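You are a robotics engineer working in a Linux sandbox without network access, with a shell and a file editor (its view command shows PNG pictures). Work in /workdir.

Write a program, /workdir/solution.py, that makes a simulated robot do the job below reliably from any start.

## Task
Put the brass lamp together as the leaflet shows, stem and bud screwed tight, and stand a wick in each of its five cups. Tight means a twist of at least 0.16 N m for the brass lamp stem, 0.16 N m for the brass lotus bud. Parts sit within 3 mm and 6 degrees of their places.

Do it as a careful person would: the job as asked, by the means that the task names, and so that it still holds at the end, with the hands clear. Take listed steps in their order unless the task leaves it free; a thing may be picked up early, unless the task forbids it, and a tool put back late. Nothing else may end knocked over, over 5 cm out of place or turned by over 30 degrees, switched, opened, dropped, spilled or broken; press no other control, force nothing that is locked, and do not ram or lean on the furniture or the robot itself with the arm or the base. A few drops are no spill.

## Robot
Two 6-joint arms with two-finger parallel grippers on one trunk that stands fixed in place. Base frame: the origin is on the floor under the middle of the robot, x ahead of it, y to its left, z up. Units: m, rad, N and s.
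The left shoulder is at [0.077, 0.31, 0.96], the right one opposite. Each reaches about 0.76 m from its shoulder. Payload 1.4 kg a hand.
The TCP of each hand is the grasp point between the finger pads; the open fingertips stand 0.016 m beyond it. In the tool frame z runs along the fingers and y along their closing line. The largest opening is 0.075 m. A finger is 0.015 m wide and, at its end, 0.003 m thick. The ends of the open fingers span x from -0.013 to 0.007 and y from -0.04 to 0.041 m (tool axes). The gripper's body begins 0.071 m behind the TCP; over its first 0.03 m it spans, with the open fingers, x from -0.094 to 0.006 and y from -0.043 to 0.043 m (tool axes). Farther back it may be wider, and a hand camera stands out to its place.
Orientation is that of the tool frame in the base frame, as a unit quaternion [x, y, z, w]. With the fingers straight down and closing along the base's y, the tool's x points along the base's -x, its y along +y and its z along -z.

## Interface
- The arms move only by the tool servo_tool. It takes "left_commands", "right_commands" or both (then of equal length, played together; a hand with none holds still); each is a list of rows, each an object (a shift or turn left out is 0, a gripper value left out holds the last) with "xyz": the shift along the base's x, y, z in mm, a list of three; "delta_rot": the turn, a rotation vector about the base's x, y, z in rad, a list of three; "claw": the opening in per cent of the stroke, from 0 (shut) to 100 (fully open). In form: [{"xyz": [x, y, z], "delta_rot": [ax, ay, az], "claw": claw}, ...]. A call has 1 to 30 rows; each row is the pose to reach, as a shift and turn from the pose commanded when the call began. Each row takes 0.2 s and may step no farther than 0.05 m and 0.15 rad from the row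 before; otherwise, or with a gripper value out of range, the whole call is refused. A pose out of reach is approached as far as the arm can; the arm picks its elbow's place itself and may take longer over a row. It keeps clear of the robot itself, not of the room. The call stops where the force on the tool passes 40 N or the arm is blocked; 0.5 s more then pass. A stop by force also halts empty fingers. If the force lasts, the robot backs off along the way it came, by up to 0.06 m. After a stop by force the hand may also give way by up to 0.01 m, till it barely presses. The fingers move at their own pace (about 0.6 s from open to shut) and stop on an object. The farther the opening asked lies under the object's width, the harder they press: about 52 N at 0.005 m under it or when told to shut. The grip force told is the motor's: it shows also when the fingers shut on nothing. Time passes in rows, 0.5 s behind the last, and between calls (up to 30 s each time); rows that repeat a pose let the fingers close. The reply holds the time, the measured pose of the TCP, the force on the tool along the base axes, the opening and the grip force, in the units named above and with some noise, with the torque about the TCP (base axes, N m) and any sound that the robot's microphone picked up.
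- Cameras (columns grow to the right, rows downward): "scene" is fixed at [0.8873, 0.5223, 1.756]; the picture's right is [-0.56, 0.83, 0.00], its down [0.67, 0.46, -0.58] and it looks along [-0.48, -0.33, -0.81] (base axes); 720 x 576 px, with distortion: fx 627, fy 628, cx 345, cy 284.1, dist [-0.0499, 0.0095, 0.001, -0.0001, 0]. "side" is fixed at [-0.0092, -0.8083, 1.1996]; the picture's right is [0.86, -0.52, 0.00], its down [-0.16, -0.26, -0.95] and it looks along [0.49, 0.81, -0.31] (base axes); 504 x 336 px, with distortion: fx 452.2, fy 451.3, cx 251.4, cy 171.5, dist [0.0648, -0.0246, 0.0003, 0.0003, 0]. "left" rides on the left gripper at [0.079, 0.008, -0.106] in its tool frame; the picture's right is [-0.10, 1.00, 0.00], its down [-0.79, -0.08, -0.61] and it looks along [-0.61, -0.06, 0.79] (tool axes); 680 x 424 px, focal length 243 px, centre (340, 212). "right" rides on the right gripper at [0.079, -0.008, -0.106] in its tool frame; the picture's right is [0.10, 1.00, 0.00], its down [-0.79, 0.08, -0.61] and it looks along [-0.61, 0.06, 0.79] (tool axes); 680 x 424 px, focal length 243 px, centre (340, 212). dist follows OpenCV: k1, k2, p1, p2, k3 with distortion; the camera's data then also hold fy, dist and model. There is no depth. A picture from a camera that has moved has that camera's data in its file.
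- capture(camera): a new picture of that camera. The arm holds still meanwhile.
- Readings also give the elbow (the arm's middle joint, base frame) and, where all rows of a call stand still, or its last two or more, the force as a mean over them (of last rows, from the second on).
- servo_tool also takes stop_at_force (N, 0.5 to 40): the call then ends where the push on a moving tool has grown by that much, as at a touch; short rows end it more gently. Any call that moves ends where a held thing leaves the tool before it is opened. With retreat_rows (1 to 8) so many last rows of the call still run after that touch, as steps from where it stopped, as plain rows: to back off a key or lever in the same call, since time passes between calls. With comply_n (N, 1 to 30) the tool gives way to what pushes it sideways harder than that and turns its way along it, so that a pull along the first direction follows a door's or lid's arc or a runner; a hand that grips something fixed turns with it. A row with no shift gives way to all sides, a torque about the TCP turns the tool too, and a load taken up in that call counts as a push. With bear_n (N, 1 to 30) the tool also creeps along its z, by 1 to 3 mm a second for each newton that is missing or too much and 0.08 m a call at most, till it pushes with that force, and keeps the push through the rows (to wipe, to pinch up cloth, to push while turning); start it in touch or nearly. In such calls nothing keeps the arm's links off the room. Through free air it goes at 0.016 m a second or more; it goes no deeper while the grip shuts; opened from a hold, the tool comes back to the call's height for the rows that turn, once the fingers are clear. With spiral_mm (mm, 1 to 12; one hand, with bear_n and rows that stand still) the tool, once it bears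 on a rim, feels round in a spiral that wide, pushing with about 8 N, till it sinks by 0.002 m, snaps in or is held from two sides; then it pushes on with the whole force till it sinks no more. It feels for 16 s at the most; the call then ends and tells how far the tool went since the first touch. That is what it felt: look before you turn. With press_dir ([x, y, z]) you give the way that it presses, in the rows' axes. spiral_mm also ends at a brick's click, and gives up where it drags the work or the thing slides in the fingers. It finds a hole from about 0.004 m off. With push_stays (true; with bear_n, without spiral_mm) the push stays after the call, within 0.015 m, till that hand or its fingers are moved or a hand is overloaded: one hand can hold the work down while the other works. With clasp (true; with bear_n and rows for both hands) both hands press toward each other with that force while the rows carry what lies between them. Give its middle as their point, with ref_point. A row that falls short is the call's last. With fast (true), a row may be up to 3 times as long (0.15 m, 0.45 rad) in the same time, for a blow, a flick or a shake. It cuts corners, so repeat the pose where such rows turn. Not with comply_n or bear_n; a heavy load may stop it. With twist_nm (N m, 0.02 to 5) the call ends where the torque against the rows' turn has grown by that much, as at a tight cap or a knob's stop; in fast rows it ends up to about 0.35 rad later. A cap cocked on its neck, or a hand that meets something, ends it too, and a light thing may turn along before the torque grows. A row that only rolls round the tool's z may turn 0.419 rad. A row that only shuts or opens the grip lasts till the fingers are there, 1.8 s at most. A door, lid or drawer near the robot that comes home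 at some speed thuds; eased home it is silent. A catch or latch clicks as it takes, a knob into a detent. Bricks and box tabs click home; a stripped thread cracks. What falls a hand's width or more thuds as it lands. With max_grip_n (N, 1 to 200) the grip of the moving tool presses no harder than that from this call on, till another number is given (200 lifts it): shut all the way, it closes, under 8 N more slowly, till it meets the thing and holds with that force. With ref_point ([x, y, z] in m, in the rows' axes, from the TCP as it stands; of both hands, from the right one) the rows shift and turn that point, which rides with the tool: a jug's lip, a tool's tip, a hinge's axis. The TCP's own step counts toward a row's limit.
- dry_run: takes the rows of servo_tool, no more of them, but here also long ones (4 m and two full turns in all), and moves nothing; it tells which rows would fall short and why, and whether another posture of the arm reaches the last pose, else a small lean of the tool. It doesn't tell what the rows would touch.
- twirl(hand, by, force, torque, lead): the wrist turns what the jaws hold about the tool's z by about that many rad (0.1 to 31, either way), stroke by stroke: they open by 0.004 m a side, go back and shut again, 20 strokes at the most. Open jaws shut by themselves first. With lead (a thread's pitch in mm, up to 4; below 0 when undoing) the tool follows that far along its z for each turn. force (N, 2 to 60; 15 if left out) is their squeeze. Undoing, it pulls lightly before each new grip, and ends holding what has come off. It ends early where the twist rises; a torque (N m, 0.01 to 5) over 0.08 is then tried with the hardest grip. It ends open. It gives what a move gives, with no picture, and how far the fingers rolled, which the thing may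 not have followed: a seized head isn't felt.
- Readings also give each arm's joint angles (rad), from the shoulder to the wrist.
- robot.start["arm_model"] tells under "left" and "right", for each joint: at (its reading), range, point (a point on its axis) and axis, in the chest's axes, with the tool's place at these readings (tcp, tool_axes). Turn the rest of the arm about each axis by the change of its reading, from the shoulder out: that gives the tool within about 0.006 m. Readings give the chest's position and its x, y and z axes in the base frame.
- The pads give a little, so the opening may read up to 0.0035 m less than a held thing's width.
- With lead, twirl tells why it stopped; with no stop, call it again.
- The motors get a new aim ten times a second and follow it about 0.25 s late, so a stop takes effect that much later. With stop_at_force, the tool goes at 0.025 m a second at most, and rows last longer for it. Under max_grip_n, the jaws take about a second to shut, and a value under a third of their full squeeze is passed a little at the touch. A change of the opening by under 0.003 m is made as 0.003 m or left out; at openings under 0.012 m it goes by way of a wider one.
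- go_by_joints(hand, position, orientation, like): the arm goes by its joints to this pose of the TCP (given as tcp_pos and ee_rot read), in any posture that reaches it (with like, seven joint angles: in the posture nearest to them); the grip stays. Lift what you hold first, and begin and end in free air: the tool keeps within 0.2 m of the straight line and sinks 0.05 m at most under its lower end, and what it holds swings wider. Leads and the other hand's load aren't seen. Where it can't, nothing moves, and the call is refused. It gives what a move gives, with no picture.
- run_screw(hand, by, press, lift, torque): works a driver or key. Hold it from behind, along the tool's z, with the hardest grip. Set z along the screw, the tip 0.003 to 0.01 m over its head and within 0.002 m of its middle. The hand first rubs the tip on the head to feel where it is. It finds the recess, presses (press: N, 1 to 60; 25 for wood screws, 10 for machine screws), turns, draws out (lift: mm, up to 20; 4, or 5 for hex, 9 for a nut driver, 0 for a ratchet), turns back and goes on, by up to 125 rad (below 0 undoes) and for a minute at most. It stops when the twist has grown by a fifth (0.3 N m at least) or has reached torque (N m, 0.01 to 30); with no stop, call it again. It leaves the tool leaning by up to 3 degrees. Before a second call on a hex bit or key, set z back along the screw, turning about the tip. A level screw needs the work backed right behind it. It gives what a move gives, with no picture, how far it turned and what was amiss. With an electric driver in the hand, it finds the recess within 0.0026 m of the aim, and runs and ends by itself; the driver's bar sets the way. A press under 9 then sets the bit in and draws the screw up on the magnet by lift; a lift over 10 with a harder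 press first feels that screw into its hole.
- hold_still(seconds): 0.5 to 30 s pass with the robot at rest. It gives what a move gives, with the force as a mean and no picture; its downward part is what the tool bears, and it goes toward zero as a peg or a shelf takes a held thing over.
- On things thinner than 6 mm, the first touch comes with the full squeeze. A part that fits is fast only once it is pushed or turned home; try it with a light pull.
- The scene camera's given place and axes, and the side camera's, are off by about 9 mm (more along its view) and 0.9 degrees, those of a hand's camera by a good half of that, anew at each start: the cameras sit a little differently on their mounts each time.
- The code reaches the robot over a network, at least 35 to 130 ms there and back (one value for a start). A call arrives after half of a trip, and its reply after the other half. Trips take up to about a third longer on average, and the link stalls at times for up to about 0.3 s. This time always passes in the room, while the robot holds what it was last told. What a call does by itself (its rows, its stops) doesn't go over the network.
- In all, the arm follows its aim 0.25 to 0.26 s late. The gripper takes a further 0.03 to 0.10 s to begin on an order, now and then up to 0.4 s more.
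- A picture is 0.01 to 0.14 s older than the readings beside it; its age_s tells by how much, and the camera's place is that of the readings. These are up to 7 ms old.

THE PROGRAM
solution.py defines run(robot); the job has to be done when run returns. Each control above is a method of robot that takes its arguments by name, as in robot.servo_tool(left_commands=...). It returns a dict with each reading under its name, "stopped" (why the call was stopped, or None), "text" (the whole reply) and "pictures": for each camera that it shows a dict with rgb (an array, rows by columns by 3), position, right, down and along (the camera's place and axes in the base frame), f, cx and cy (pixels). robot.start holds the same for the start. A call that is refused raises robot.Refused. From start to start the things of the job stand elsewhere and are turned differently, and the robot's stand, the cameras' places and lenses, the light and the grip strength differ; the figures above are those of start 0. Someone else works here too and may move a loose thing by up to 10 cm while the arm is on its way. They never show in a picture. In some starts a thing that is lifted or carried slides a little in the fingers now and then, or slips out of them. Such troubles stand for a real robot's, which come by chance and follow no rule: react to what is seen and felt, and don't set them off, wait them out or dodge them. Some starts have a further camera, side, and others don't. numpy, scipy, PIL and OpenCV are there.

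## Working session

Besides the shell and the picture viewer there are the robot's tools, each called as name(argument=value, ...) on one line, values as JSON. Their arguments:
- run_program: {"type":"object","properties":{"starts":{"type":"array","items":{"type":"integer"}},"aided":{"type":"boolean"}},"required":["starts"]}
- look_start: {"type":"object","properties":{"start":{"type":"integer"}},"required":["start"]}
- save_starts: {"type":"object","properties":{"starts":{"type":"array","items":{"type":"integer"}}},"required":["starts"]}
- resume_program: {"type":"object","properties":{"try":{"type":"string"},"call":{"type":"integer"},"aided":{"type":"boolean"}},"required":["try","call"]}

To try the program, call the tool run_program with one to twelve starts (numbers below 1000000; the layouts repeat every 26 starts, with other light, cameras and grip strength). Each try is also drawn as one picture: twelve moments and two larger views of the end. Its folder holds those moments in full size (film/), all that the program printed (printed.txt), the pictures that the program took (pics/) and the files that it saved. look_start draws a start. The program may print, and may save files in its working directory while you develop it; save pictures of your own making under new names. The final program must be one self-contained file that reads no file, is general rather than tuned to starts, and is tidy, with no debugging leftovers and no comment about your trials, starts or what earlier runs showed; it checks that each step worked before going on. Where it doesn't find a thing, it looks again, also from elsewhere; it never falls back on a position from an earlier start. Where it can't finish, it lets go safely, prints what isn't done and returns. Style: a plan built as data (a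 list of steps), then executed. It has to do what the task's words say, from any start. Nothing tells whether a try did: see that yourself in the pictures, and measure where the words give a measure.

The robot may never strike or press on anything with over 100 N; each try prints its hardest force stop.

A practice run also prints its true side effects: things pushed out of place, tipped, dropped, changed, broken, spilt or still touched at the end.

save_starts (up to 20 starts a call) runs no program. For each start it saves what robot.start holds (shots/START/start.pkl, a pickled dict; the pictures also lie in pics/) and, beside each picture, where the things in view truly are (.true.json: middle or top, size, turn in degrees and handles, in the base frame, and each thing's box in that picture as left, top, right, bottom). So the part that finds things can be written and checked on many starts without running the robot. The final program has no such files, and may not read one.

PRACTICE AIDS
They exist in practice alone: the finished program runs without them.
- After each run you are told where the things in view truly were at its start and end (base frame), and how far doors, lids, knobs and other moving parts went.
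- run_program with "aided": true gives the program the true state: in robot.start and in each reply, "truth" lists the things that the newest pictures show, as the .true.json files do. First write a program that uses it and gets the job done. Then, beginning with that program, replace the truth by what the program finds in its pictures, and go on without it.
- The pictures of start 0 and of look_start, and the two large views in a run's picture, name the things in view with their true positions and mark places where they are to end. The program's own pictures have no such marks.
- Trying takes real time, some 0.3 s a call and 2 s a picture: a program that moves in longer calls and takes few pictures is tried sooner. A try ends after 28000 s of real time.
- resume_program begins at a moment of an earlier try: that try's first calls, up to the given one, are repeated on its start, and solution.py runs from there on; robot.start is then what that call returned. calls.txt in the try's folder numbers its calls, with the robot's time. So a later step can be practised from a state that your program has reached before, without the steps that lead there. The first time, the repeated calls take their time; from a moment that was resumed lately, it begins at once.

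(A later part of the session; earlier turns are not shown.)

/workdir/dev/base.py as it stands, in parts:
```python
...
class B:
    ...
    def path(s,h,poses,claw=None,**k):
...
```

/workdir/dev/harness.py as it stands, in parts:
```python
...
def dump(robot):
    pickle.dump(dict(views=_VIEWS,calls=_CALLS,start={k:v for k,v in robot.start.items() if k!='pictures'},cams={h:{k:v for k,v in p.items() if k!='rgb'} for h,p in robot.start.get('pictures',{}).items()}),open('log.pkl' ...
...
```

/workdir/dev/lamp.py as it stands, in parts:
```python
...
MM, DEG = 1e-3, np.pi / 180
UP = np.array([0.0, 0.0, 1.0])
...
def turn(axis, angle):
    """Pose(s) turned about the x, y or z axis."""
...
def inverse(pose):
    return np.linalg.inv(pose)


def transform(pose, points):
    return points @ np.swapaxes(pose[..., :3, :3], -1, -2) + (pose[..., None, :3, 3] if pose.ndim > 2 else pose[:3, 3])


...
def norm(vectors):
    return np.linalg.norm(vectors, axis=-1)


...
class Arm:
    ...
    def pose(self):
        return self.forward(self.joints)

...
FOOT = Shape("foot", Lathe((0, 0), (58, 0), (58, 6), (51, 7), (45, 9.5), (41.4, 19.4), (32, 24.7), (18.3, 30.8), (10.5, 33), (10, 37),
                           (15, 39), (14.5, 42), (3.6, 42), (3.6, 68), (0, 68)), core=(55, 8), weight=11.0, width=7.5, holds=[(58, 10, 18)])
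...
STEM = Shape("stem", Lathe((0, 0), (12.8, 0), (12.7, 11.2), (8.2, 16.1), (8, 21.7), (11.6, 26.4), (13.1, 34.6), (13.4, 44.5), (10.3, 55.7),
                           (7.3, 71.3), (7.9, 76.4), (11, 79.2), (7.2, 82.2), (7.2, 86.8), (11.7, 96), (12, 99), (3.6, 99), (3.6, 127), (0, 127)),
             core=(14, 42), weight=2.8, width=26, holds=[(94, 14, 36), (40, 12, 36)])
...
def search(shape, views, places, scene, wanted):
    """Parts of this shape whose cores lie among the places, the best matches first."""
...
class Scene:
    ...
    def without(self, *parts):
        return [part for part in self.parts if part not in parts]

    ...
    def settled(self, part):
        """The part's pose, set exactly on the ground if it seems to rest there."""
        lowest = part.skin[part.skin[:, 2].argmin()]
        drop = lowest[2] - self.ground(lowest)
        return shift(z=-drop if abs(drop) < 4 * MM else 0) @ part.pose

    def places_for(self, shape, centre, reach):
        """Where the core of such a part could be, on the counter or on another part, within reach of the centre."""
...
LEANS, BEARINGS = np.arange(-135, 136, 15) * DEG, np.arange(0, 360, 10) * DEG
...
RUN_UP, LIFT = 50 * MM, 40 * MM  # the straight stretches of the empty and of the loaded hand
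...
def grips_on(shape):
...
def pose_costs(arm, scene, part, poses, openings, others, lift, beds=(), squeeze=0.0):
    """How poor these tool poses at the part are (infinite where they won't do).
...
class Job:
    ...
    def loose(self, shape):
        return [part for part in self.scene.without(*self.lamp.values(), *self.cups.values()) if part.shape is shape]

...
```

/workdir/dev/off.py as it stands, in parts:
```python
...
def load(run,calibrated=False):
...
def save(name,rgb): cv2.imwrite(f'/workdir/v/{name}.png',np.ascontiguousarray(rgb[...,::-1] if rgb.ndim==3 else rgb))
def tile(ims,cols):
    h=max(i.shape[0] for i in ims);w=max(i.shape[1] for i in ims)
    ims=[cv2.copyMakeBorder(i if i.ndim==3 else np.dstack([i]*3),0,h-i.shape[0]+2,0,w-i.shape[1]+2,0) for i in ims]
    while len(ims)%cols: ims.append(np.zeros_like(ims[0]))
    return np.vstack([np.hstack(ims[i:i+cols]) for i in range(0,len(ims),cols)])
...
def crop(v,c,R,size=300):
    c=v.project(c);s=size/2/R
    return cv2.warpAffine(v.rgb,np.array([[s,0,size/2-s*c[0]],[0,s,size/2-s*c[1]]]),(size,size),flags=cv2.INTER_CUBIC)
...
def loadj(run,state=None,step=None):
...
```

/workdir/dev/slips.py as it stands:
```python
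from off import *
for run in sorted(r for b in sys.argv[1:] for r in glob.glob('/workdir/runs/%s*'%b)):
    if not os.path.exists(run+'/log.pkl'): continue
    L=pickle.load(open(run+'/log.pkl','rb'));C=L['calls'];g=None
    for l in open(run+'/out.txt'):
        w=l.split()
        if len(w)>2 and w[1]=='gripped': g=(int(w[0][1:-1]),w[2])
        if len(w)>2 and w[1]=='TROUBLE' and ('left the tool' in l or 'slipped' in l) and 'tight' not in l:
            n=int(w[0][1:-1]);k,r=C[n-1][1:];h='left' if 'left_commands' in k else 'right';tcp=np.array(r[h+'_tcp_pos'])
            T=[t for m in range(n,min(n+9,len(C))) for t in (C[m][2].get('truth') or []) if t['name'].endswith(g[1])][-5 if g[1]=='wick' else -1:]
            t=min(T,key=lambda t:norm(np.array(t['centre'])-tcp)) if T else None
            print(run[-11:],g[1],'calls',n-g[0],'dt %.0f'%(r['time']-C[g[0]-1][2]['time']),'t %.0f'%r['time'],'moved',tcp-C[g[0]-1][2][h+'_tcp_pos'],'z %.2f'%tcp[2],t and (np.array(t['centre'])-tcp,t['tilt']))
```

run_program(starts=[51,130,133,139,143,148], aided=true)

```text
start 51: the program ran to its end; ended at 1049 s after 386 calls; force stops 0; side effects: none; picture: runs/030_start51/film.png
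truly, at the start (base frame, m): brass lamp foot middle [0.477, 0.276, 0.784], turned -100.0 degrees; brass drip dish middle [0.43, 0.042, 0.771], turned -85.0 degrees; five-cup lamp ring middle [0.401, -0.081, 0.772], turned -85.0 degrees; cotton wick middle [0.492, -0.053, 0.779], turned -123.0 degrees; cotton wick middle [0.257, 0.0, 0.756], turned -102.0 degrees; cotton wick middle [0.332, 0.093, 0.779], turned -40.0 degrees; cotton wick middle [0.297, -0.188, 0.779], turned 73.0 degrees; cotton wick middle [0.337, -0.233, 0.756], turned -174.0 degrees; brass lamp stem middle [0.477, -0.155, 0.827], turned -85.0 degrees; brass lotus bud middle [0.303, -0.137, 0.777], turned 136.0 degrees; sponge middle [0.35, -0.54, 0.766]; lamp parts board middle [0.397, -0.046, 0.762], turned -85.0 degrees; yellow sari doll middle [0.642, 0.101, 0.841], turned 90.0 degrees; speed dial middle [0.625, -0.493, 0.813], turned to 60.0 degrees (shut 0.0, open 120.0); clay dancer figurine middle [0.591, 0.437, 0.823], turned 2.0 degrees; lights switch middle [0.625, -0.426, 0.802], turned to 24.0 degrees (shut 0.0, open 24.0)
truly, at the end (base frame, m): brass lamp foot middle [0.477, 0.276, 0.784], turned -100.0 degrees; brass drip dish middle [0.477, 0.276, 0.799], turned -55.0 degrees; five-cup lamp ring middle [0.571, 0.178, 0.764], turned 179.0 degrees; cotton wick middle [0.492, -0.053, 0.779], turned -123.0 degrees; cotton wick middle [0.257, 0.0, 0.756], turned -102.0 degrees; cotton wick middle [0.332, 0.093, 0.779], turned -40.0 degrees; cotton wick middle [0.297, -0.188, 0.779], turned 73.0 degrees; cotton wick middle [0.337, -0.233, 0.756], turned -174.0 degrees; brass lamp stem middle [0.477, 0.276, 0.869], turned -59.0 degrees; brass lotus bud middle [0.303, -0.137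, 0.777], turned 136.0 degrees; yellow sari doll middle [0.642, 0.101, 0.841], turned 90.0 degrees; lamp parts board middle [0.397, -0.046, 0.762], turned -85.0 degrees; clay dancer figurine middle [0.591, 0.437, 0.823], turned 2.0 degrees; small potted plant middle [0.623, -0.114, 0.825], turned -90.0 degrees; blue-frocked doll rider middle [0.806, 0.159, 0.868], turned to -0.0 degrees (shut -70.0, open 70.0); rose-frocked doll rider middle [0.806, 0.078, 0.868], turned to -0.0 degrees (shut -70.0, open 70.0)
truly, parts that move: speed dial turns from 0 (shut) to 120 (open) degrees: 60 at the start, 60 to 60 on the way, 60 at the end; lights switch turns from 0 (shut) to 24 (open) degrees: 24 at the start, 24 to 24 on the way, 24 at the end; carousel switch turns from 0 (shut) to 24 (open) degrees: -0 at the start, -0 to -0 on the way, -0 at the end; blue-frocked doll rider turns from -70 (shut) to 70 (open) degrees: -0 at the start, -0 to -0 on the way, -0 at the end; rose-frocked doll rider turns from -70 (shut) to 70 (open) degrees: -0 at the start, -0 to -0 on the way, -0 at the end; swing switch turns from 0 (shut) to 24 (open) degrees: -0 at the start, -0 to -0 on the way, -0 at the end; umbrella switch turns from 0 (shut) to 24 (open) degrees: -0 at the start, -0 to -0 on the way, -0 at the end; canopy tassel turns from -60 (shut) to 60 (open) degrees: 0 at the start, 0 to 0 on the way, 0 at the end
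The stem is tight: it resists with 0.47 N m.
put the ring on the stem: test drop of the ring
put the ring on the stem: the ring is out of reach
put the ring on the stem: the ring is out of reach
put the ring on the stem: the ring is out of reach
put the ring on the stem: the ring is out of reach
put the ring on the stem: the ring is out of reach
put the ring on the stem: the ring is out of reach
put the ring on the stem: the ring is out of reach
put the ring on the stem: the ring is out of reach
put the ring on the stem: the ring is out of reach
FAILED put the ring on the stem

start 130: the program ran to its end; ended at 2046 s after 1077 calls; force stops 1, the hardest at 40 N; side effects: none; picture: runs/030_start130/film.png
truly, at the start (base frame, m): brass lamp foot middle [0.552, 0.174, 0.784], turned -66.0 degrees; brass drip dish middle [0.595, -0.01, 0.771], turned -90.0 degrees; five-cup lamp ring middle [0.555, -0.13, 0.772], turned -90.0 degrees; cotton wick middle [0.501, 0.054, 0.779], turned 169.0 degrees; cotton wick middle [0.456, 0.032, 0.779], turned 176.0 degrees; cotton wick middle [0.428, -0.196, 0.766], turned -43.0 degrees; cotton wick middle [0.455, -0.261, 0.766], turned -61.0 degrees; cotton wick middle [0.551, -0.237, 0.779], turned -89.0 degrees; brass lamp stem middle [0.625, -0.21, 0.827], turned -90.0 degrees; brass lotus bud middle [0.47, -0.123, 0.777], turned -165.0 degrees; sponge middle [0.5, -0.59, 0.766]; lamp parts board middle [0.555, -0.095, 0.762], turned -90.0 degrees
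truly, at the end (base frame, m): brass lamp foot middle [0.551, 0.174, 0.784], turned -67.0 degrees; brass drip dish middle [0.55, 0.174, 0.799], turned -21.0 degrees; five-cup lamp ring middle [0.549, 0.169, 0.914], turned -28.0 degrees; cotton wick middle [0.546, 0.217, 0.924], turned -131.0 degrees; cotton wick middle [0.568, 0.196, 0.801], turned 128.0 degrees; cotton wick middle [0.577, 0.147, 0.923], turned -11.0 degrees; cotton wick middle [0.529, 0.132, 0.924], turned 85.0 degrees; cotton wick middle [0.505, 0.182, 0.924], turned -39.0 degrees; brass lamp stem middle [0.551, 0.174, 0.869], turned -96.0 degrees; brass lotus bud middle [0.551, 0.174, 0.948], turned -159.0 degrees; lamp parts board middle [0.555, -0.095, 0.762], turned -90.0 degrees; lamp leaflet middle [0.549, 0.515, 0.883], turned -85.0 degrees; yellow sari doll middle [0.792, 0.051, 0.841], turned 90.0 degrees; clay dancer figurine middle [0.741, 0.387, 0.823], turned 2.0 degrees
truly, parts that move: carousel switch turns from 0 (shut) to 24 (open) degrees: -0 at the start, -0 to -0 on the way, -0 at the end; lights switch turns from 0 (shut) to 24 (open) degrees: 24 at the start, 24 to 24 on the way, 24 at the end; umbrella switch turns from 0 (shut) to 24 (open) degrees: -0 at the start, -0 to -0 on the way, -0 at the end; speed dial turns from 0 (shut) to 120 (open) degrees: 60 at the start, 60 to 60 on the way, 60 at the end; swing switch turns from 0 (shut) to 24 (open) degrees: -0 at the start, -0 to -0 on the way, -0 at the end; canopy tassel turns from -60 (shut) to 60 (open) degrees: 0 at the start, 0 to 0 on the way, 0 at the end; rose-frocked doll rider turns from -70 (shut) to 70 (open) degrees: -0 at the start, -0 to -0 on the way, -0 at the end; blue-frocked doll rider turns from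 -70 (shut) to 70 (open) degrees: -0 at the start, -0 to -0 on the way, -0 at the end
put the dish on the foot: test drop of the dish
The stem is tight: it resists with 0.45 N m.
The bud is tight: it resists with 0.45 N m.
stand wick 3 in a cup: test drop of the wick
stand wick 3 in a cup: the arm was stopped: stopped in row 14 (left hand): the force on the tool passed its limit at 40 N (the readings are from after the stop); the commanded pose is now the measured one
stand wick 3 in a cup: test drop of the wick
stand wick 3 in a cup: the wick is out of reach
stand wick 3 in a cup: the wick has been moved
stand wick 4 in a cup: the wick is out of reach
stand wick 4 in a cup: the wick has slipped out
stand wick 4 in a cup: the wick isn't between the fingers
stand wick 4 in a cup: test drop of the wick
stand wick 4 in a cup: the wick has been moved
stand wick 4 in a cup: the wick lies otherwise than it seemed
stand wick 4 in a cup: the wick lies otherwise than it seemed
stand wick 4 in a cup: the wick is out of reach
stand wick 4 in a cup: the wick has been moved
stand wick 4 in a cup: the wick is out of reach
FAILED stand wick 4 in a cup

start 133: the program ran to its end; ended at 1435 s after 576 calls; force stops 0; side effects: none; picture: runs/030_start133/film.png
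truly, at the start (base frame, m): brass lamp foot middle [0.436, 0.069, 0.784], turned -51.0 degrees; brass drip dish middle [0.491, -0.112, 0.771], turned -91.0 degrees; five-cup lamp ring middle [0.45, -0.232, 0.772], turned -91.0 degrees; cotton wick middle [0.403, -0.102, 0.779], turned -156.0 degrees; cotton wick middle [0.572, -0.228, 0.766], turned -173.0 degrees; cotton wick middle [0.39, -0.15, 0.779], turned 149.0 degrees; cotton wick middle [0.311, -0.112, 0.757], turned 90.0 degrees; cotton wick middle [0.365, -0.244, 0.779], turned -140.0 degrees; brass lamp stem middle [0.518, -0.313, 0.827], turned -91.0 degrees; brass lotus bud middle [0.576, -0.293, 0.765], turned -53.0 degrees; lamp parts board middle [0.45, -0.197, 0.762], turned -91.0 degrees; small potted plant middle [0.673, -0.264, 0.825], turned -90.0 degrees; lamp leaflet middle [0.429, 0.401, 0.883], turned -92.0 degrees; swing switch middle [0.674, -0.435, 0.802], turned to -0.0 degrees (shut 0.0, open 24.0); umbrella switch middle [0.674, -0.482, 0.802], turned to -0.0 degrees (shut 0.0, open 24.0); yellow sari doll middle [0.692, -0.049, 0.841], turned 90.0 degrees
truly, at the end (base frame, m): brass lamp foot middle [0.436, 0.069, 0.784], turned -52.0 degrees; brass drip dish middle [0.437, 0.069, 0.799], turned -23.0 degrees; five-cup lamp ring middle [0.476, -0.172, 0.772], turned 126.0 degrees; cotton wick middle [0.403, -0.102, 0.779], turned -156.0 degrees; cotton wick middle [0.572, -0.228, 0.766], turned -173.0 degrees; cotton wick middle [0.39, -0.15, 0.779], turned 149.0 degrees; cotton wick middle [0.311, -0.112, 0.757], turned 90.0 degrees; cotton wick middle [0.365, -0.244, 0.779], turned -140.0 degrees; brass lamp stem middle [0.436, 0.069, 0.869], turned -75.0 degrees;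 brass lotus bud middle [0.576, -0.293, 0.764], turned -50.0 degrees; lamp parts board middle [0.45, -0.197, 0.762], turned -91.0 degrees; small potted plant middle [0.673, -0.264, 0.825], turned -90.0 degrees; yellow sari doll middle [0.692, -0.049, 0.841], turned 90.0 degrees; swing switch middle [0.674, -0.435, 0.802], turned to -0.0 degrees (shut 0.0, open 24.0); umbrella switch middle [0.674, -0.482, 0.802], turned to -0.0 degrees (shut 0.0, open 24.0); lamp leaflet middle [0.429, 0.401, 0.883], turned -92.0 degrees
truly, parts that move: swing switch turns from 0 (shut) to 24 (open) degrees: -0 at the start, -0 to -0 on the way, -0 at the end; umbrella switch turns from 0 (shut) to 24 (open) degrees: -0 at the start, -0 to -0 on the way, -0 at the end; blue-frocked doll rider turns from -70 (shut) to 70 (open) degrees: -0 at the start, -0 to -0 on the way, -0 at the end; rose-frocked doll rider turns from -70 (shut) to 70 (open) degrees: -0 at the start, -0 to -0 on the way, -0 at the end; carousel switch turns from 0 (shut) to 24 (open) degrees: -0 at the start, -0 to -0 on the way, -0 at the end; canopy tassel turns from -60 (shut) to 60 (open) degrees: 0 at the start, 0 to 0 on the way, 0 at the end; lights switch turns from 0 (shut) to 24 (open) degrees: 24 at the start, 24 to 24 on the way, 24 at the end; speed dial turns from 0 (shut) to 120 (open) degrees: 60 at the start, 60 to 60 on the way, 60 at the end
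put the dish on the foot: test drop of the dish
The stem is tight: it resists with 0.43 N m.
put the ring on the stem: test drop of the ring
put the ring on the stem: the ring is no longer there
put the ring on the stem: the ring doesn't go on its stud
put the ring on the stem: the ring doesn't go on its stud
put the ring on the stem: the ring is no longer there
put the ring on the stem: the ring isn't between the fingers
put the ring on the stem: the ring has been moved
put the ring on the stem: the ring isn't between the fingers
put the ring on the stem: the ring is no longer there
put the ring on the stem: the ring doesn't go on its stud
FAILED put the ring on the stem

start 139: the program ran to its end; ended at 1777 s after 852 calls; force stops 0; side effects: none; picture: runs/030_start139/film.png
truly, at the start (base frame, m): brass lamp foot middle [0.5, 0.096, 0.784], turned 41.0 degrees; brass drip dish middle [0.604, -0.075, 0.771], turned 176.0 degrees; five-cup lamp ring middle [0.505, -0.23, 0.772], turned -90.0 degrees; cotton wick middle [0.361, -0.21, 0.756], turned 76.0 degrees; cotton wick middle [0.379, -0.342, 0.766], turned 88.0 degrees; cotton wick middle [0.625, -0.336, 0.768], turned 74.0 degrees; cotton wick middle [0.507, -0.141, 0.779], turned 110.0 degrees; cotton wick middle [0.461, -0.107, 0.779], turned -143.0 degrees; brass lamp stem middle [0.575, -0.31, 0.827], turned -90.0 degrees; brass lotus bud middle [0.479, -0.027, 0.763], turned 102.0 degrees; lamp parts board middle [0.505, -0.195, 0.762], turned -90.0 degrees; small potted plant middle [0.723, -0.264, 0.825], turned -90.0 degrees
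truly, at the end (base frame, m): brass lamp foot middle [0.501, 0.094, 0.784], turned 40.0 degrees; brass drip dish middle [0.501, 0.095, 0.799], turned -161.0 degrees; five-cup lamp ring middle [0.497, 0.095, 0.914], turned -86.0 degrees; cotton wick middle [0.456, 0.093, 0.924], turned -73.0 degrees; cotton wick middle [0.491, 0.05, 0.924], turned 111.0 degrees; cotton wick middle [0.538, 0.125, 0.924], turned 164.0 degrees; cotton wick middle [0.483, 0.138, 0.924], turned -11.0 degrees; cotton wick middle [0.542, 0.07, 0.924], turned 51.0 degrees; brass lamp stem middle [0.501, 0.094, 0.869], turned -72.0 degrees; brass lotus bud middle [0.501, 0.094, 0.948], turned -82.0 degrees; lamp leaflet middle [0.479, 0.429, 0.883], turned -90.0 degrees; sponge middle [0.45, -0.69, 0.766]
truly, parts that move: umbrella switch turns from 0 (shut) to 24 (open) degrees: -0 at the start, -0 to -0 on the way, -0 at the end; swing switch turns from 0 (shut) to 24 (open) degrees: -0 at the start, -0 to -0 on the way, -0 at the end; carousel switch turns from 0 (shut) to 24 (open) degrees: -0 at the start, -0 to -0 on the way, -0 at the end; rose-frocked doll rider turns from -70 (shut) to 70 (open) degrees: -0 at the start, -0 to -0 on the way, -0 at the end; blue-frocked doll rider turns from -70 (shut) to 70 (open) degrees: -0 at the start, -0 to -0 on the way, -0 at the end; canopy tassel turns from -60 (shut) to 60 (open) degrees: 0 at the start, 0 to 0 on the way, 0 at the end; lights switch turns from 0 (shut) to 24 (open) degrees: 24 at the start, 24 to 24 on the way, 24 at the end; speed dial turns from 0 (shut) to 120 (open) degrees: 60 at the start, 60 to 60 on the way, 60 at the end
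The stem is tight: it resists with 0.34 N m.
put the ring on the stem: test drop of the ring
The bud is tight: it resists with 0.41 N m.
stand wick 1 in a cup: test drop of the wick
stand wick 2 in a cup: the wick isn't between the fingers
stand wick 3 in a cup: the wick has been moved
stand wick 3 in a cup: the wick has been moved
stand wick 5 in a cup: the wick has been moved
stand wick 5 in a cup: the wick isn't between the fingers
stand wick 5 in a cup: the hand is blocked
stand wick 5 in a cup: the arm was stopped: stopped in row 9 (right hand): the held thing left the tool; the commanded pose is now the measured one
stand wick 5 in a cup: test drop of the wick

start 143: the program ran to its end; ended at 339 s after 173 calls; force stops 0; side effects: none; picture: runs/030_start143/film.png
truly, at the start (base frame, m): brass lamp foot middle [0.431, 0.124, 0.784], turned 21.0 degrees; brass drip dish middle [0.496, -0.044, 0.771], turned -92.0 degrees; five-cup lamp ring middle [0.451, -0.162, 0.772], turned -92.0 degrees; cotton wick middle [0.309, -0.146, 0.756], turned -99.0 degrees; cotton wick middle [0.405, -0.032, 0.779], turned 26.0 degrees; cotton wick middle [0.373, -0.038, 0.779], turned -76.0 degrees; cotton wick middle [0.358, -0.197, 0.779], turned -20.0 degrees; cotton wick middle [0.547, -0.182, 0.779], turned -168.0 degrees; brass lamp stem middle [0.517, -0.245, 0.827], turned -92.0 degrees; brass lotus bud middle [0.429, -0.319, 0.763], turned -83.0 degrees; lamp parts board middle [0.452, -0.127, 0.762], turned -92.0 degrees; small potted plant middle [0.673, -0.214, 0.825], turned -90.0 degrees; swing switch middle [0.674, -0.385, 0.802], turned to -0.0 degrees (shut 0.0, open 24.0); yellow sari doll middle [0.692, 0.001, 0.841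], turned 90.0 degrees; umbrella switch middle [0.674, -0.432, 0.802], turned to -0.0 degrees (shut 0.0, open 24.0)
truly, at the end (base frame, m): brass lamp foot middle [0.431, 0.124, 0.784], turned 21.0 degrees; brass drip dish middle [0.43, 0.124, 0.799], turned -51.0 degrees; five-cup lamp ring middle [0.451, -0.163, 0.772], turned -92.0 degrees; cotton wick middle [0.309, -0.146, 0.756], turned -99.0 degrees; cotton wick middle [0.405, -0.033, 0.779], turned 26.0 degrees; cotton wick middle [0.373, -0.038, 0.779], turned -76.0 degrees; cotton wick middle [0.358, -0.197, 0.779], turned -20.0 degrees; cotton wick middle [0.547, -0.183, 0.779], turned -168.0 degrees; brass lamp stem middle [0.504, 0.078, 0.764], turned -51.0 degrees; brass lotus bud middle [0.429, -0.319, 0.763], turned -83.0 degrees; lamp parts board middle [0.452, -0.128, 0.762], turned -92.0 degrees; yellow sari doll middle [0.692, 0.001, 0.841], turned 90.0 degrees; small potted plant middle [0.673, -0.214, 0.825], turned -90.0 degrees; clay dancer figurine middle [0.641, 0.337, 0.823], turned 2.0 degrees; blue-frocked doll rider middle [0.856, 0.059, 0.868], turned to -0.0 degrees (shut -70.0, open 70.0); rose-frocked doll rider middle [0.856, -0.022, 0.868], turned to -0.0 degrees (shut -70.0, open 70.0)
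truly, parts that move: swing switch turns from 0 (shut) to 24 (open) degrees: -0 at the start, -0 to -0 on the way, -0 at the end; umbrella switch turns from 0 (shut) to 24 (open) degrees: -0 at the start, -0 to -0 on the way, -0 at the end; blue-frocked doll rider turns from -70 (shut) to 70 (open) degrees: -0 at the start, -0 to -0 on the way, -0 at the end; carousel switch turns from 0 (shut) to 24 (open) degrees: -0 at the start, -0 to -0 on the way, -0 at the end; lights switch turns from 0 (shut) to 24 (open) degrees: 24 at the start, 24 to 24 on the way, 24 at the end; rose-frocked doll rider turns from -70 (shut) to 70 (open) degrees: -0 at the start, -0 to -0 on the way, -0 at the end; speed dial turns from 0 (shut) to 120 (open) degrees: 60 at the start, 60 to 60 on the way, 60 at the end; canopy tassel turns from -60 (shut) to 60 (open) degrees: 0 at the start, 0 to 0 on the way, 0 at the end
stand the stem on the foot: test drop of the stem
stand the stem on the foot: the stem is out of reach
stand the stem on the foot: the stem is out of reach
stand the stem on the foot: the stem is out of reach
stand the stem on the foot: the stem is out of reach
stand the stem on the foot: the stem is out of reach
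stand the stem on the foot: the stem is out of reach
stand the stem on the foot: the stem is out of reach
stand the stem on the foot: the stem is out of reach
stand the stem on the foot: the stem is out of reach
FAILED stand the stem on the foot

start 148: the program ran to its end; ended at 1179 s after 394 calls; force stops 0; side effects: none; picture: runs/030_start148/film.png
truly, at the start (base frame, m): brass lamp foot middle [0.466, 0.106, 0.784], turned 100.0 degrees; brass drip dish middle [0.445, -0.06, 0.771], turned -90.0 degrees; five-cup lamp ring middle [0.405, -0.18, 0.772], turned -90.0 degrees; cotton wick middle [0.525, -0.105, 0.768], turned -80.0 degrees; cotton wick middle [0.518, -0.202, 0.779], turned 136.0 degrees; cotton wick middle [0.435, -0.283, 0.779], turned 51.0 degrees; cotton wick middle [0.264, -0.002, 0.756], turned -91.0 degrees; cotton wick middle [0.353, 0.022, 0.766], turned 141.0 degrees; brass lamp stem middle [0.475, -0.26, 0.827], turned -90.0 degrees; brass lotus bud middle [0.542, -0.244, 0.769], turned 65.0 degrees; sponge middle [0.35, -0.64, 0.766]; lamp parts board middle [0.405, -0.145, 0.762], turned -90.0 degrees; yellow sari doll middle [0.642, 0.001, 0.841], turned 90.0 degrees; clay dancer figurine middle [0.591, 0.337, 0.823], turned 2.0 degrees; lamp leaflet middle [0.4, 0.508, 0.883], turned -96.0 degrees; carousel switch middle [0.624, -0.479, 0.802], turned to -0.0 degrees (shut 0.0, open 24.0)
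truly, at the end (base frame, m): brass lamp foot middle [0.466, 0.106, 0.784], turned 100.0 degrees; brass drip dish middle [0.465, 0.106, 0.799], turned -81.0 degrees; five-cup lamp ring middle [0.476, -0.002, 0.772], turned -23.0 degrees; cotton wick middle [0.525, -0.105, 0.768], turned -80.0 degrees; cotton wick middle [0.518, -0.202, 0.779], turned 136.0 degrees; cotton wick middle [0.435, -0.283, 0.779], turned 51.0 degrees; cotton wick middle [0.264, -0.002, 0.756], turned -91.0 degrees; cotton wick middle [0.353, 0.022, 0.766], turned 141.0 degrees; brass lamp stem middle [0.466, 0.106, 0.869], turned -83.0 degrees; brass lotus bud middle [0.542, -0.244, 0.769], turned 65.0 degrees; lamp parts board middle [0.405, -0.145, 0.762], turned -90.0 degrees; yellow sari doll middle [0.642, 0.001, 0.841], turned 90.0 degrees; small potted plant middle [0.623, -0.214, 0.825], turned -90.0 degrees; rose-frocked doll rider middle [0.806, -0.022, 0.868], turned to -0.0 degrees (shut -70.0, open 70.0); blue-frocked doll rider middle [0.806, 0.059, 0.868], turned to -0.0 degrees (shut -70.0, open 70.0); clay dancer figurine middle [0.591, 0.337, 0.823], turned 2.0 degrees
truly, parts that move: carousel switch turns from 0 (shut) to 24 (open) degrees: -0 at the start, -0 to -0 on the way, -0 at the end; swing switch turns from 0 (shut) to 24 (open) degrees: -0 at the start, -0 to -0 on the way, -0 at the end; blue-frocked doll rider turns from -70 (shut) to 70 (open) degrees: -0 at the start, -0 to -0 on the way, -0 at the end; rose-frocked doll rider turns from -70 (shut) to 70 (open) degrees: -0 at the start, -0 to -0 on the way, -0 at the end; umbrella switch turns from 0 (shut) to 24 (open) degrees: -0 at the start, -0 to -0 on the way, -0 at the end; lights switch turns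 from 0 (shut) to 24 (open) degrees: 24 at the start, 24 to 24 on the way, 24 at the end; canopy tassel turns from -60 (shut) to 60 (open) degrees: 0 at the start, 0 to 0 on the way, 0 at the end; speed dial turns from 0 (shut) to 120 (open) degrees: 60 at the start, 60 to 60 on the way, 60 at the end
The stem is tight: it resists with 0.54 N m.
put the ring on the stem: the ring has been moved
put the ring on the stem: test drop of the ring
put the ring on the stem: the ring is no longer there
put the ring on the stem: the ring isn't between the fingers
put the ring on the stem: the ring is no longer there
put the ring on the stem: the ring is no longer there
put the ring on the stem: the ring isn't between the fingers
put the ring on the stem: the ring is no longer there
put the ring on the stem: the ring is no longer there
put the ring on the stem: the ring isn't between the fingers
FAILED put the ring on the stem
```

```bash
cd /workdir/dev; export OMP_NUM_THREADS=1 OPENBLAS_NUM_THREADS=1; cat > drops.py <<'EOF'
import pickle,re,sys,glob,numpy as np
for run in sorted(r for b in sys.argv[1:] for r in glob.glob('/workdir/runs/%s*'%b)):
    L=pickle.load(open(run+'/log.pkl','rb'));C=L['calls']
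    foot=next(t['centre'] for c in C for t in c[2].get('truth') or [] if 'foot' in t['name'])
    for l in open(run+'/out.txt'):
        m=re.match(r'\[(\d+)\] INJECT (\w+) \[(.*)\] tilt (\d+)',l)
        if m:
            n=int(m[1]);p=np.array(m[3].split(),float);before=[t['centre'] for c in C[max(n-60,0):n-8] for t in c[2].get('truth') or [] if t['name'].endswith(m[2])]
            T=[t for c in C[n+4:n+14] for t in c[2].get('truth') or [] if t['name'].endswith(m[2]) and all(np.linalg.norm(np.subtract(t['centre'],b))>.003 for b in before)]
            print(run[-12:],n,m[2],'from',((p-foot)*1e3).round(0),'z %.2f'%p[2],'tilt',m[4],'->',T and (((np.array(T[0]['centre'])-foot)*1e3).round(0),T[0]['tilt']))
EOF
python drops.py 030 027; python slips.py 025 026 030
```

```text
027_start102 81 stem from [  39. -154.   56.] z 0.84 tilt 22 -> (array([ 122., -201.,   -9.]), 101)
/027_start78 86 stem from [-49. -58.  68.] z 0.85 tilt 21 -> (array([ -71., -154.,   -6.]), 90)
/027_start78 286 ring from [  18. -300.   35.] z 0.82 tilt 3 -> (array([   4., -301.,  -12.]), 0)
/027_start78 729 wick from [ 40.   2. 176.] z 0.96 tilt 23 -> (array([29., 30., 20.]), 79)
/027_start78 790 wick from [ 22.  35. 204.] z 0.99 tilt 53 -> (array([ 4., 29., 18.]), 97)
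/027_start79 51 dish from [-39. -28.  51.] z 0.83 tilt 43 -> (array([-31., -61., -13.]), 19)
/027_start79 103 stem from [-74.  30.  37.] z 0.82 tilt 35 -> (array([-99., -74., -20.]), 90)
/027_start79 331 bud from [-136. -317.   35.] z 0.82 tilt 91 -> (array([ -55., -327.,   -7.]), 87)
/027_start79 653 wick from [-32.  -6. 222.] z 1.01 tilt 25 -> (array([-35., -84., -28.]), 99)
/027_start79 680 wick from [-147. -237.    4.] z 0.79 tilt 90 -> (array([-138., -219.,  -14.]), 94)
/027_start79 734 wick from [-42.  50. 180.] z 0.96 tilt 25 -> (array([-56.,  70., -28.]), 94)
/027_start83 236 bud from [  33. -184.   71.] z 0.86 tilt 49 -> (array([  34., -207.,   -7.]), 96)
/027_start83 582 wick from [ 39.  53. 174.] z 0.96 tilt 33 -> (array([-22., 128., -25.]), 94)
/027_start84 84 stem from [  29. -235.   61.] z 0.84 tilt 18 -> (array([  43., -216.,   -6.]), 90)
/027_start84 286 bud from [  52. -129.  125.] z 0.91 tilt 35 -> (array([  51., -130.,  -22.]), 114)
/027_start84 759 wick from [ 32.  -3. 165.] z 0.95 tilt 11 -> (array([17., -1., 17.]), 94)
/027_start86 52 dish from [ 23. -80.  55.] z 0.84 tilt 24 -> (array([  29., -117.,  -14.]), 18)
/027_start86 328 ring from [  6.  -3. 174.] z 0.96 tilt 14 -> (array([ 40., -67.,   0.]), 141)
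/027_start90 264 ring from [ 17. -72. 140.] z 0.92 tilt 29 -> (array([ 20., -91.,  10.]), 30)
/027_start92 54 dish from [-53.  22.  69.] z 0.85 tilt 51 -> (array([-99.,  58., -27.]), 0)
/027_start93 86 stem from [-27. -23.  74.] z 0.86 tilt 2 -> (array([-151., -125.,  -20.]), 90)
/027_start93 339 bud from [ 24. -36. 171.] z 0.95 tilt 34 -> (array([ 51., -59., -21.]), 87)
/027_start94 218 ring from [ 41. -42. 149.] z 0.93 tilt 25 -> (array([ 88., -75., -26.]), 0)
/027_start94 525 wick from [ -93. -189.   28.] z 0.81 tilt 90 -> (array([ -79., -173.,  -14.]), 94)
/027_start94 552 wick from [ 51.   0. 168.] z 0.95 tilt 16 -> (array([ 37.,  -1., 136.]), 67)
030_start130 55 dish from [-19. -60.  55.] z 0.84 tilt 29 -> (array([-83., -60., -22.]), 6)
030_start130 774 wick from [  1.  22. 190.] z 0.97 tilt 6 -> (array([-30.,  38.,  21.]), 74)
030_start130 823 wick from [  5.  42. 167.] z 0.95 tilt 1 -> (array([17., 22., 17.]), 99)
030_start130 993 wick from [ 33. -39. 168.] z 0.95 tilt 1 -> (array([ 25., -27., 139.]), 51)
030_start133 57 dish from [-2. -8. 56.] z 0.84 tilt 34 -> (array([-122.,    1.,  -27.]), 0)
030_start133 268 ring from [ -7. -37. 180.] z 0.96 tilt 72 -> (array([  32., -137.,  -12.]), 180)
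030_start139 208 ring from [  25. -289.   30.] z 0.81 tilt 8 -> (array([  19., -297.,  -12.]), 0)
030_start139 551 wick from [-42. -15. 165.] z 0.95 tilt 3 -> (array([-12., -42.,  20.]), 80)
030_start139 806 wick from [-100. -170.    6.] z 0.79 tilt 90 -> (array([ -77., -174.,  -14.]), 94)
030_start143 78 stem from [ 32. -60.  76.] z 0.86 tilt 23 -> (array([ 73., -46., -20.]), 90)
030_start148 232 ring from [ -2. -15. 181.] z 0.97 tilt 6 -> (array([ -13., -101.,  -12.]), 180)
/030_start51 229 ring from [ 43.  -4. 182.] z 0.97 tilt 24 -> (array([ 94., -98., -20.]), 180)
026_start54 stem calls 2 dt 3 t 168 moved [ 0.009 -0.007  0.061] z 0.93 (array([-0.006,  0.011, -0.101]), 0)
026_start61 dish calls 3 dt 6 t 114 moved [-0.07   0.108  0.096] z 0.90 (array([ 0.027, -0.024, -0.134]), 8)
30_start130 wick calls 2 dt 3 t 1627 moved [-0.043 -0.019  0.029] z 0.84 (array([ 0.064,  0.025, -0.035]), 87)
30_start139 wick calls 2 dt 4 t 1568 moved [ 0.01  -0.047  0.029] z 0.86 (array([-0.027,  0.036, -0.049]), 0)
```

```bash
cd /workdir/dev; export OMP_NUM_THREADS=1 OPENBLAS_NUM_THREADS=1; tail -12 ../runs/030_start143/out.txt | cut -c1-200; ls ../runs/030_start143/state* ../runs/030_start148/state* ../runs/030_start133/state* ../runs/030_start51/state*; cat > /tmp/s143.py <<'EOF'
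import sys; sys.path.insert(0,'/workdir/dev')
from off import *
L,job,V=loadj('030_start143',step=3);sc=job.scene
t=[t for t in V[-1].truth if 'stem' in t['name']][0];c=np.array(t['centre']);print(t)
for p in job.loose(STEM): sc.parts.remove(p)
s=search(STEM,V[-4:],sc.places_for(STEM,c,.1),sc,1)[0];sc.parts.append(s);s.pose=sc.settled(s)
f=job.lamp[FOOT].pose[:3,3]
for h in (0,20,40,71,94,127): 
    q=transform(s.pose,h*MM*UP);print(h,((q-f)*1e3).round(0),'r %.0f'%(1e3*norm((q-f)[:2])),'mat %.0f'%(1e3*transform(inverse(sc.mat),q)[0]))
pickle.dump(s.pose,open('/tmp/s143.pkl','wb'))
save('s1',tile([crop(v,c,130,300) for v in V[-4:]],4))
g=grips_on(STEM)
for arm in job.arms:
  for sq in (0,3*MM,6*MM):
    poses=s.pose@turn('z',BEARINGS)@g.pose[:,None]
    print(arm.name,sq,pose_costs(arm,sc,s,poses,g.opening,sc.without(s),LIFT,(),sq).min(),pose_costs(arm,sc,s,poses,g.opening,[],LIFT,(),sq).min())
EOF
python /tmp/s143.py
```

```text
[165] spot stem [0.4344 0.1419 0.8615] 0.16 0.33 101 0.81
[165] spot stem [0.4519 0.05   0.7765] 0.15 0.59 43 0.73
[165] spot stem [0.4519 0.045  0.764 ] 0.14 0.57 42 0.74
[165] spot stem [0.4294 0.1344 0.839 ] 0.14 0.28 100 0.95
[165] spot stem [0.4294 0.1319 0.824 ] 0.14 0.22 95 0.85
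[165] spot stem [0.4769 0.0675 0.764 ] 0.13 0.92 93 0.89
[165] seek stem [0.4944 0.0775 0.7575] [(array([0.4951, 0.0788, 0.7635]), np.float64(0.92))]
[165] move left [0.4826 0.0728 0.8507] 2
[167] move left [0.4939 0.0213 0.8095] 2
[169] refind stem [ 1.5 -0.9  0.2  9.1 -7.6 10. ] tilt 92 match 0.93 colour 0.84 [52, 53]
[169] TROUBLE stand the stem on the foot the stem is out of reach
[173] FAILED
../runs/030_start133/state_s1_36.pkl
../runs/030_start133/state_s2_36.pkl
../runs/030_start133/state_s3_96.pkl
../runs/030_start133/state_s4_125.pkl
../runs/030_start133/state_s5_252.pkl
../runs/030_start143/state_s1_36.pkl
../runs/030_start143/state_s2_36.pkl
../runs/030_start143/state_s3_63.pkl
../runs/030_start148/state_s1_36.pkl
../runs/030_start148/state_s2_36.pkl
../runs/030_start148/state_s3_65.pkl
../runs/030_start148/state_s4_94.pkl
../runs/030_start148/state_s5_202.pkl
../runs/030_start51/state_s1_36.pkl
../runs/030_start51/state_s2_36.pkl
../runs/030_start51/state_s3_65.pkl
../runs/030_start51/state_s4_92.pkl
../runs/030_start51/state_s5_211.pkl
{'name': 'brass lamp stem', 'centre': [0.504, 0.078, 0.764], 'size': [0.027, 0.027, 0.127], 'yaw': -51.0, 'tilt': 90, 'foot_top_z': [0.75, 0.777]}
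0 [ 23. -85.  16.] r 88 mat -131
20 [ 38. -73.  15.] r 83 mat -115
40 [ 54. -61.  14.] r 81 mat -99
71 [ 79. -42.  13.] r 89 mat -75
94 [ 97. -28.  12.] r 101 mat -57
127 [123.  -7.  10.] r 123 mat -31
left 0 22.221779758549324 0.5336652823287098
left 0.003 4.374210444335419 0.5336652823287098
left 0.006 4.374210444335419 0.5336652823287098
right 0 inf 0.21471399755625842
right 0.003 4.119859844558931 0.21471399755625842
right 0.006 4.119859844558931 0.21471399755625842
```

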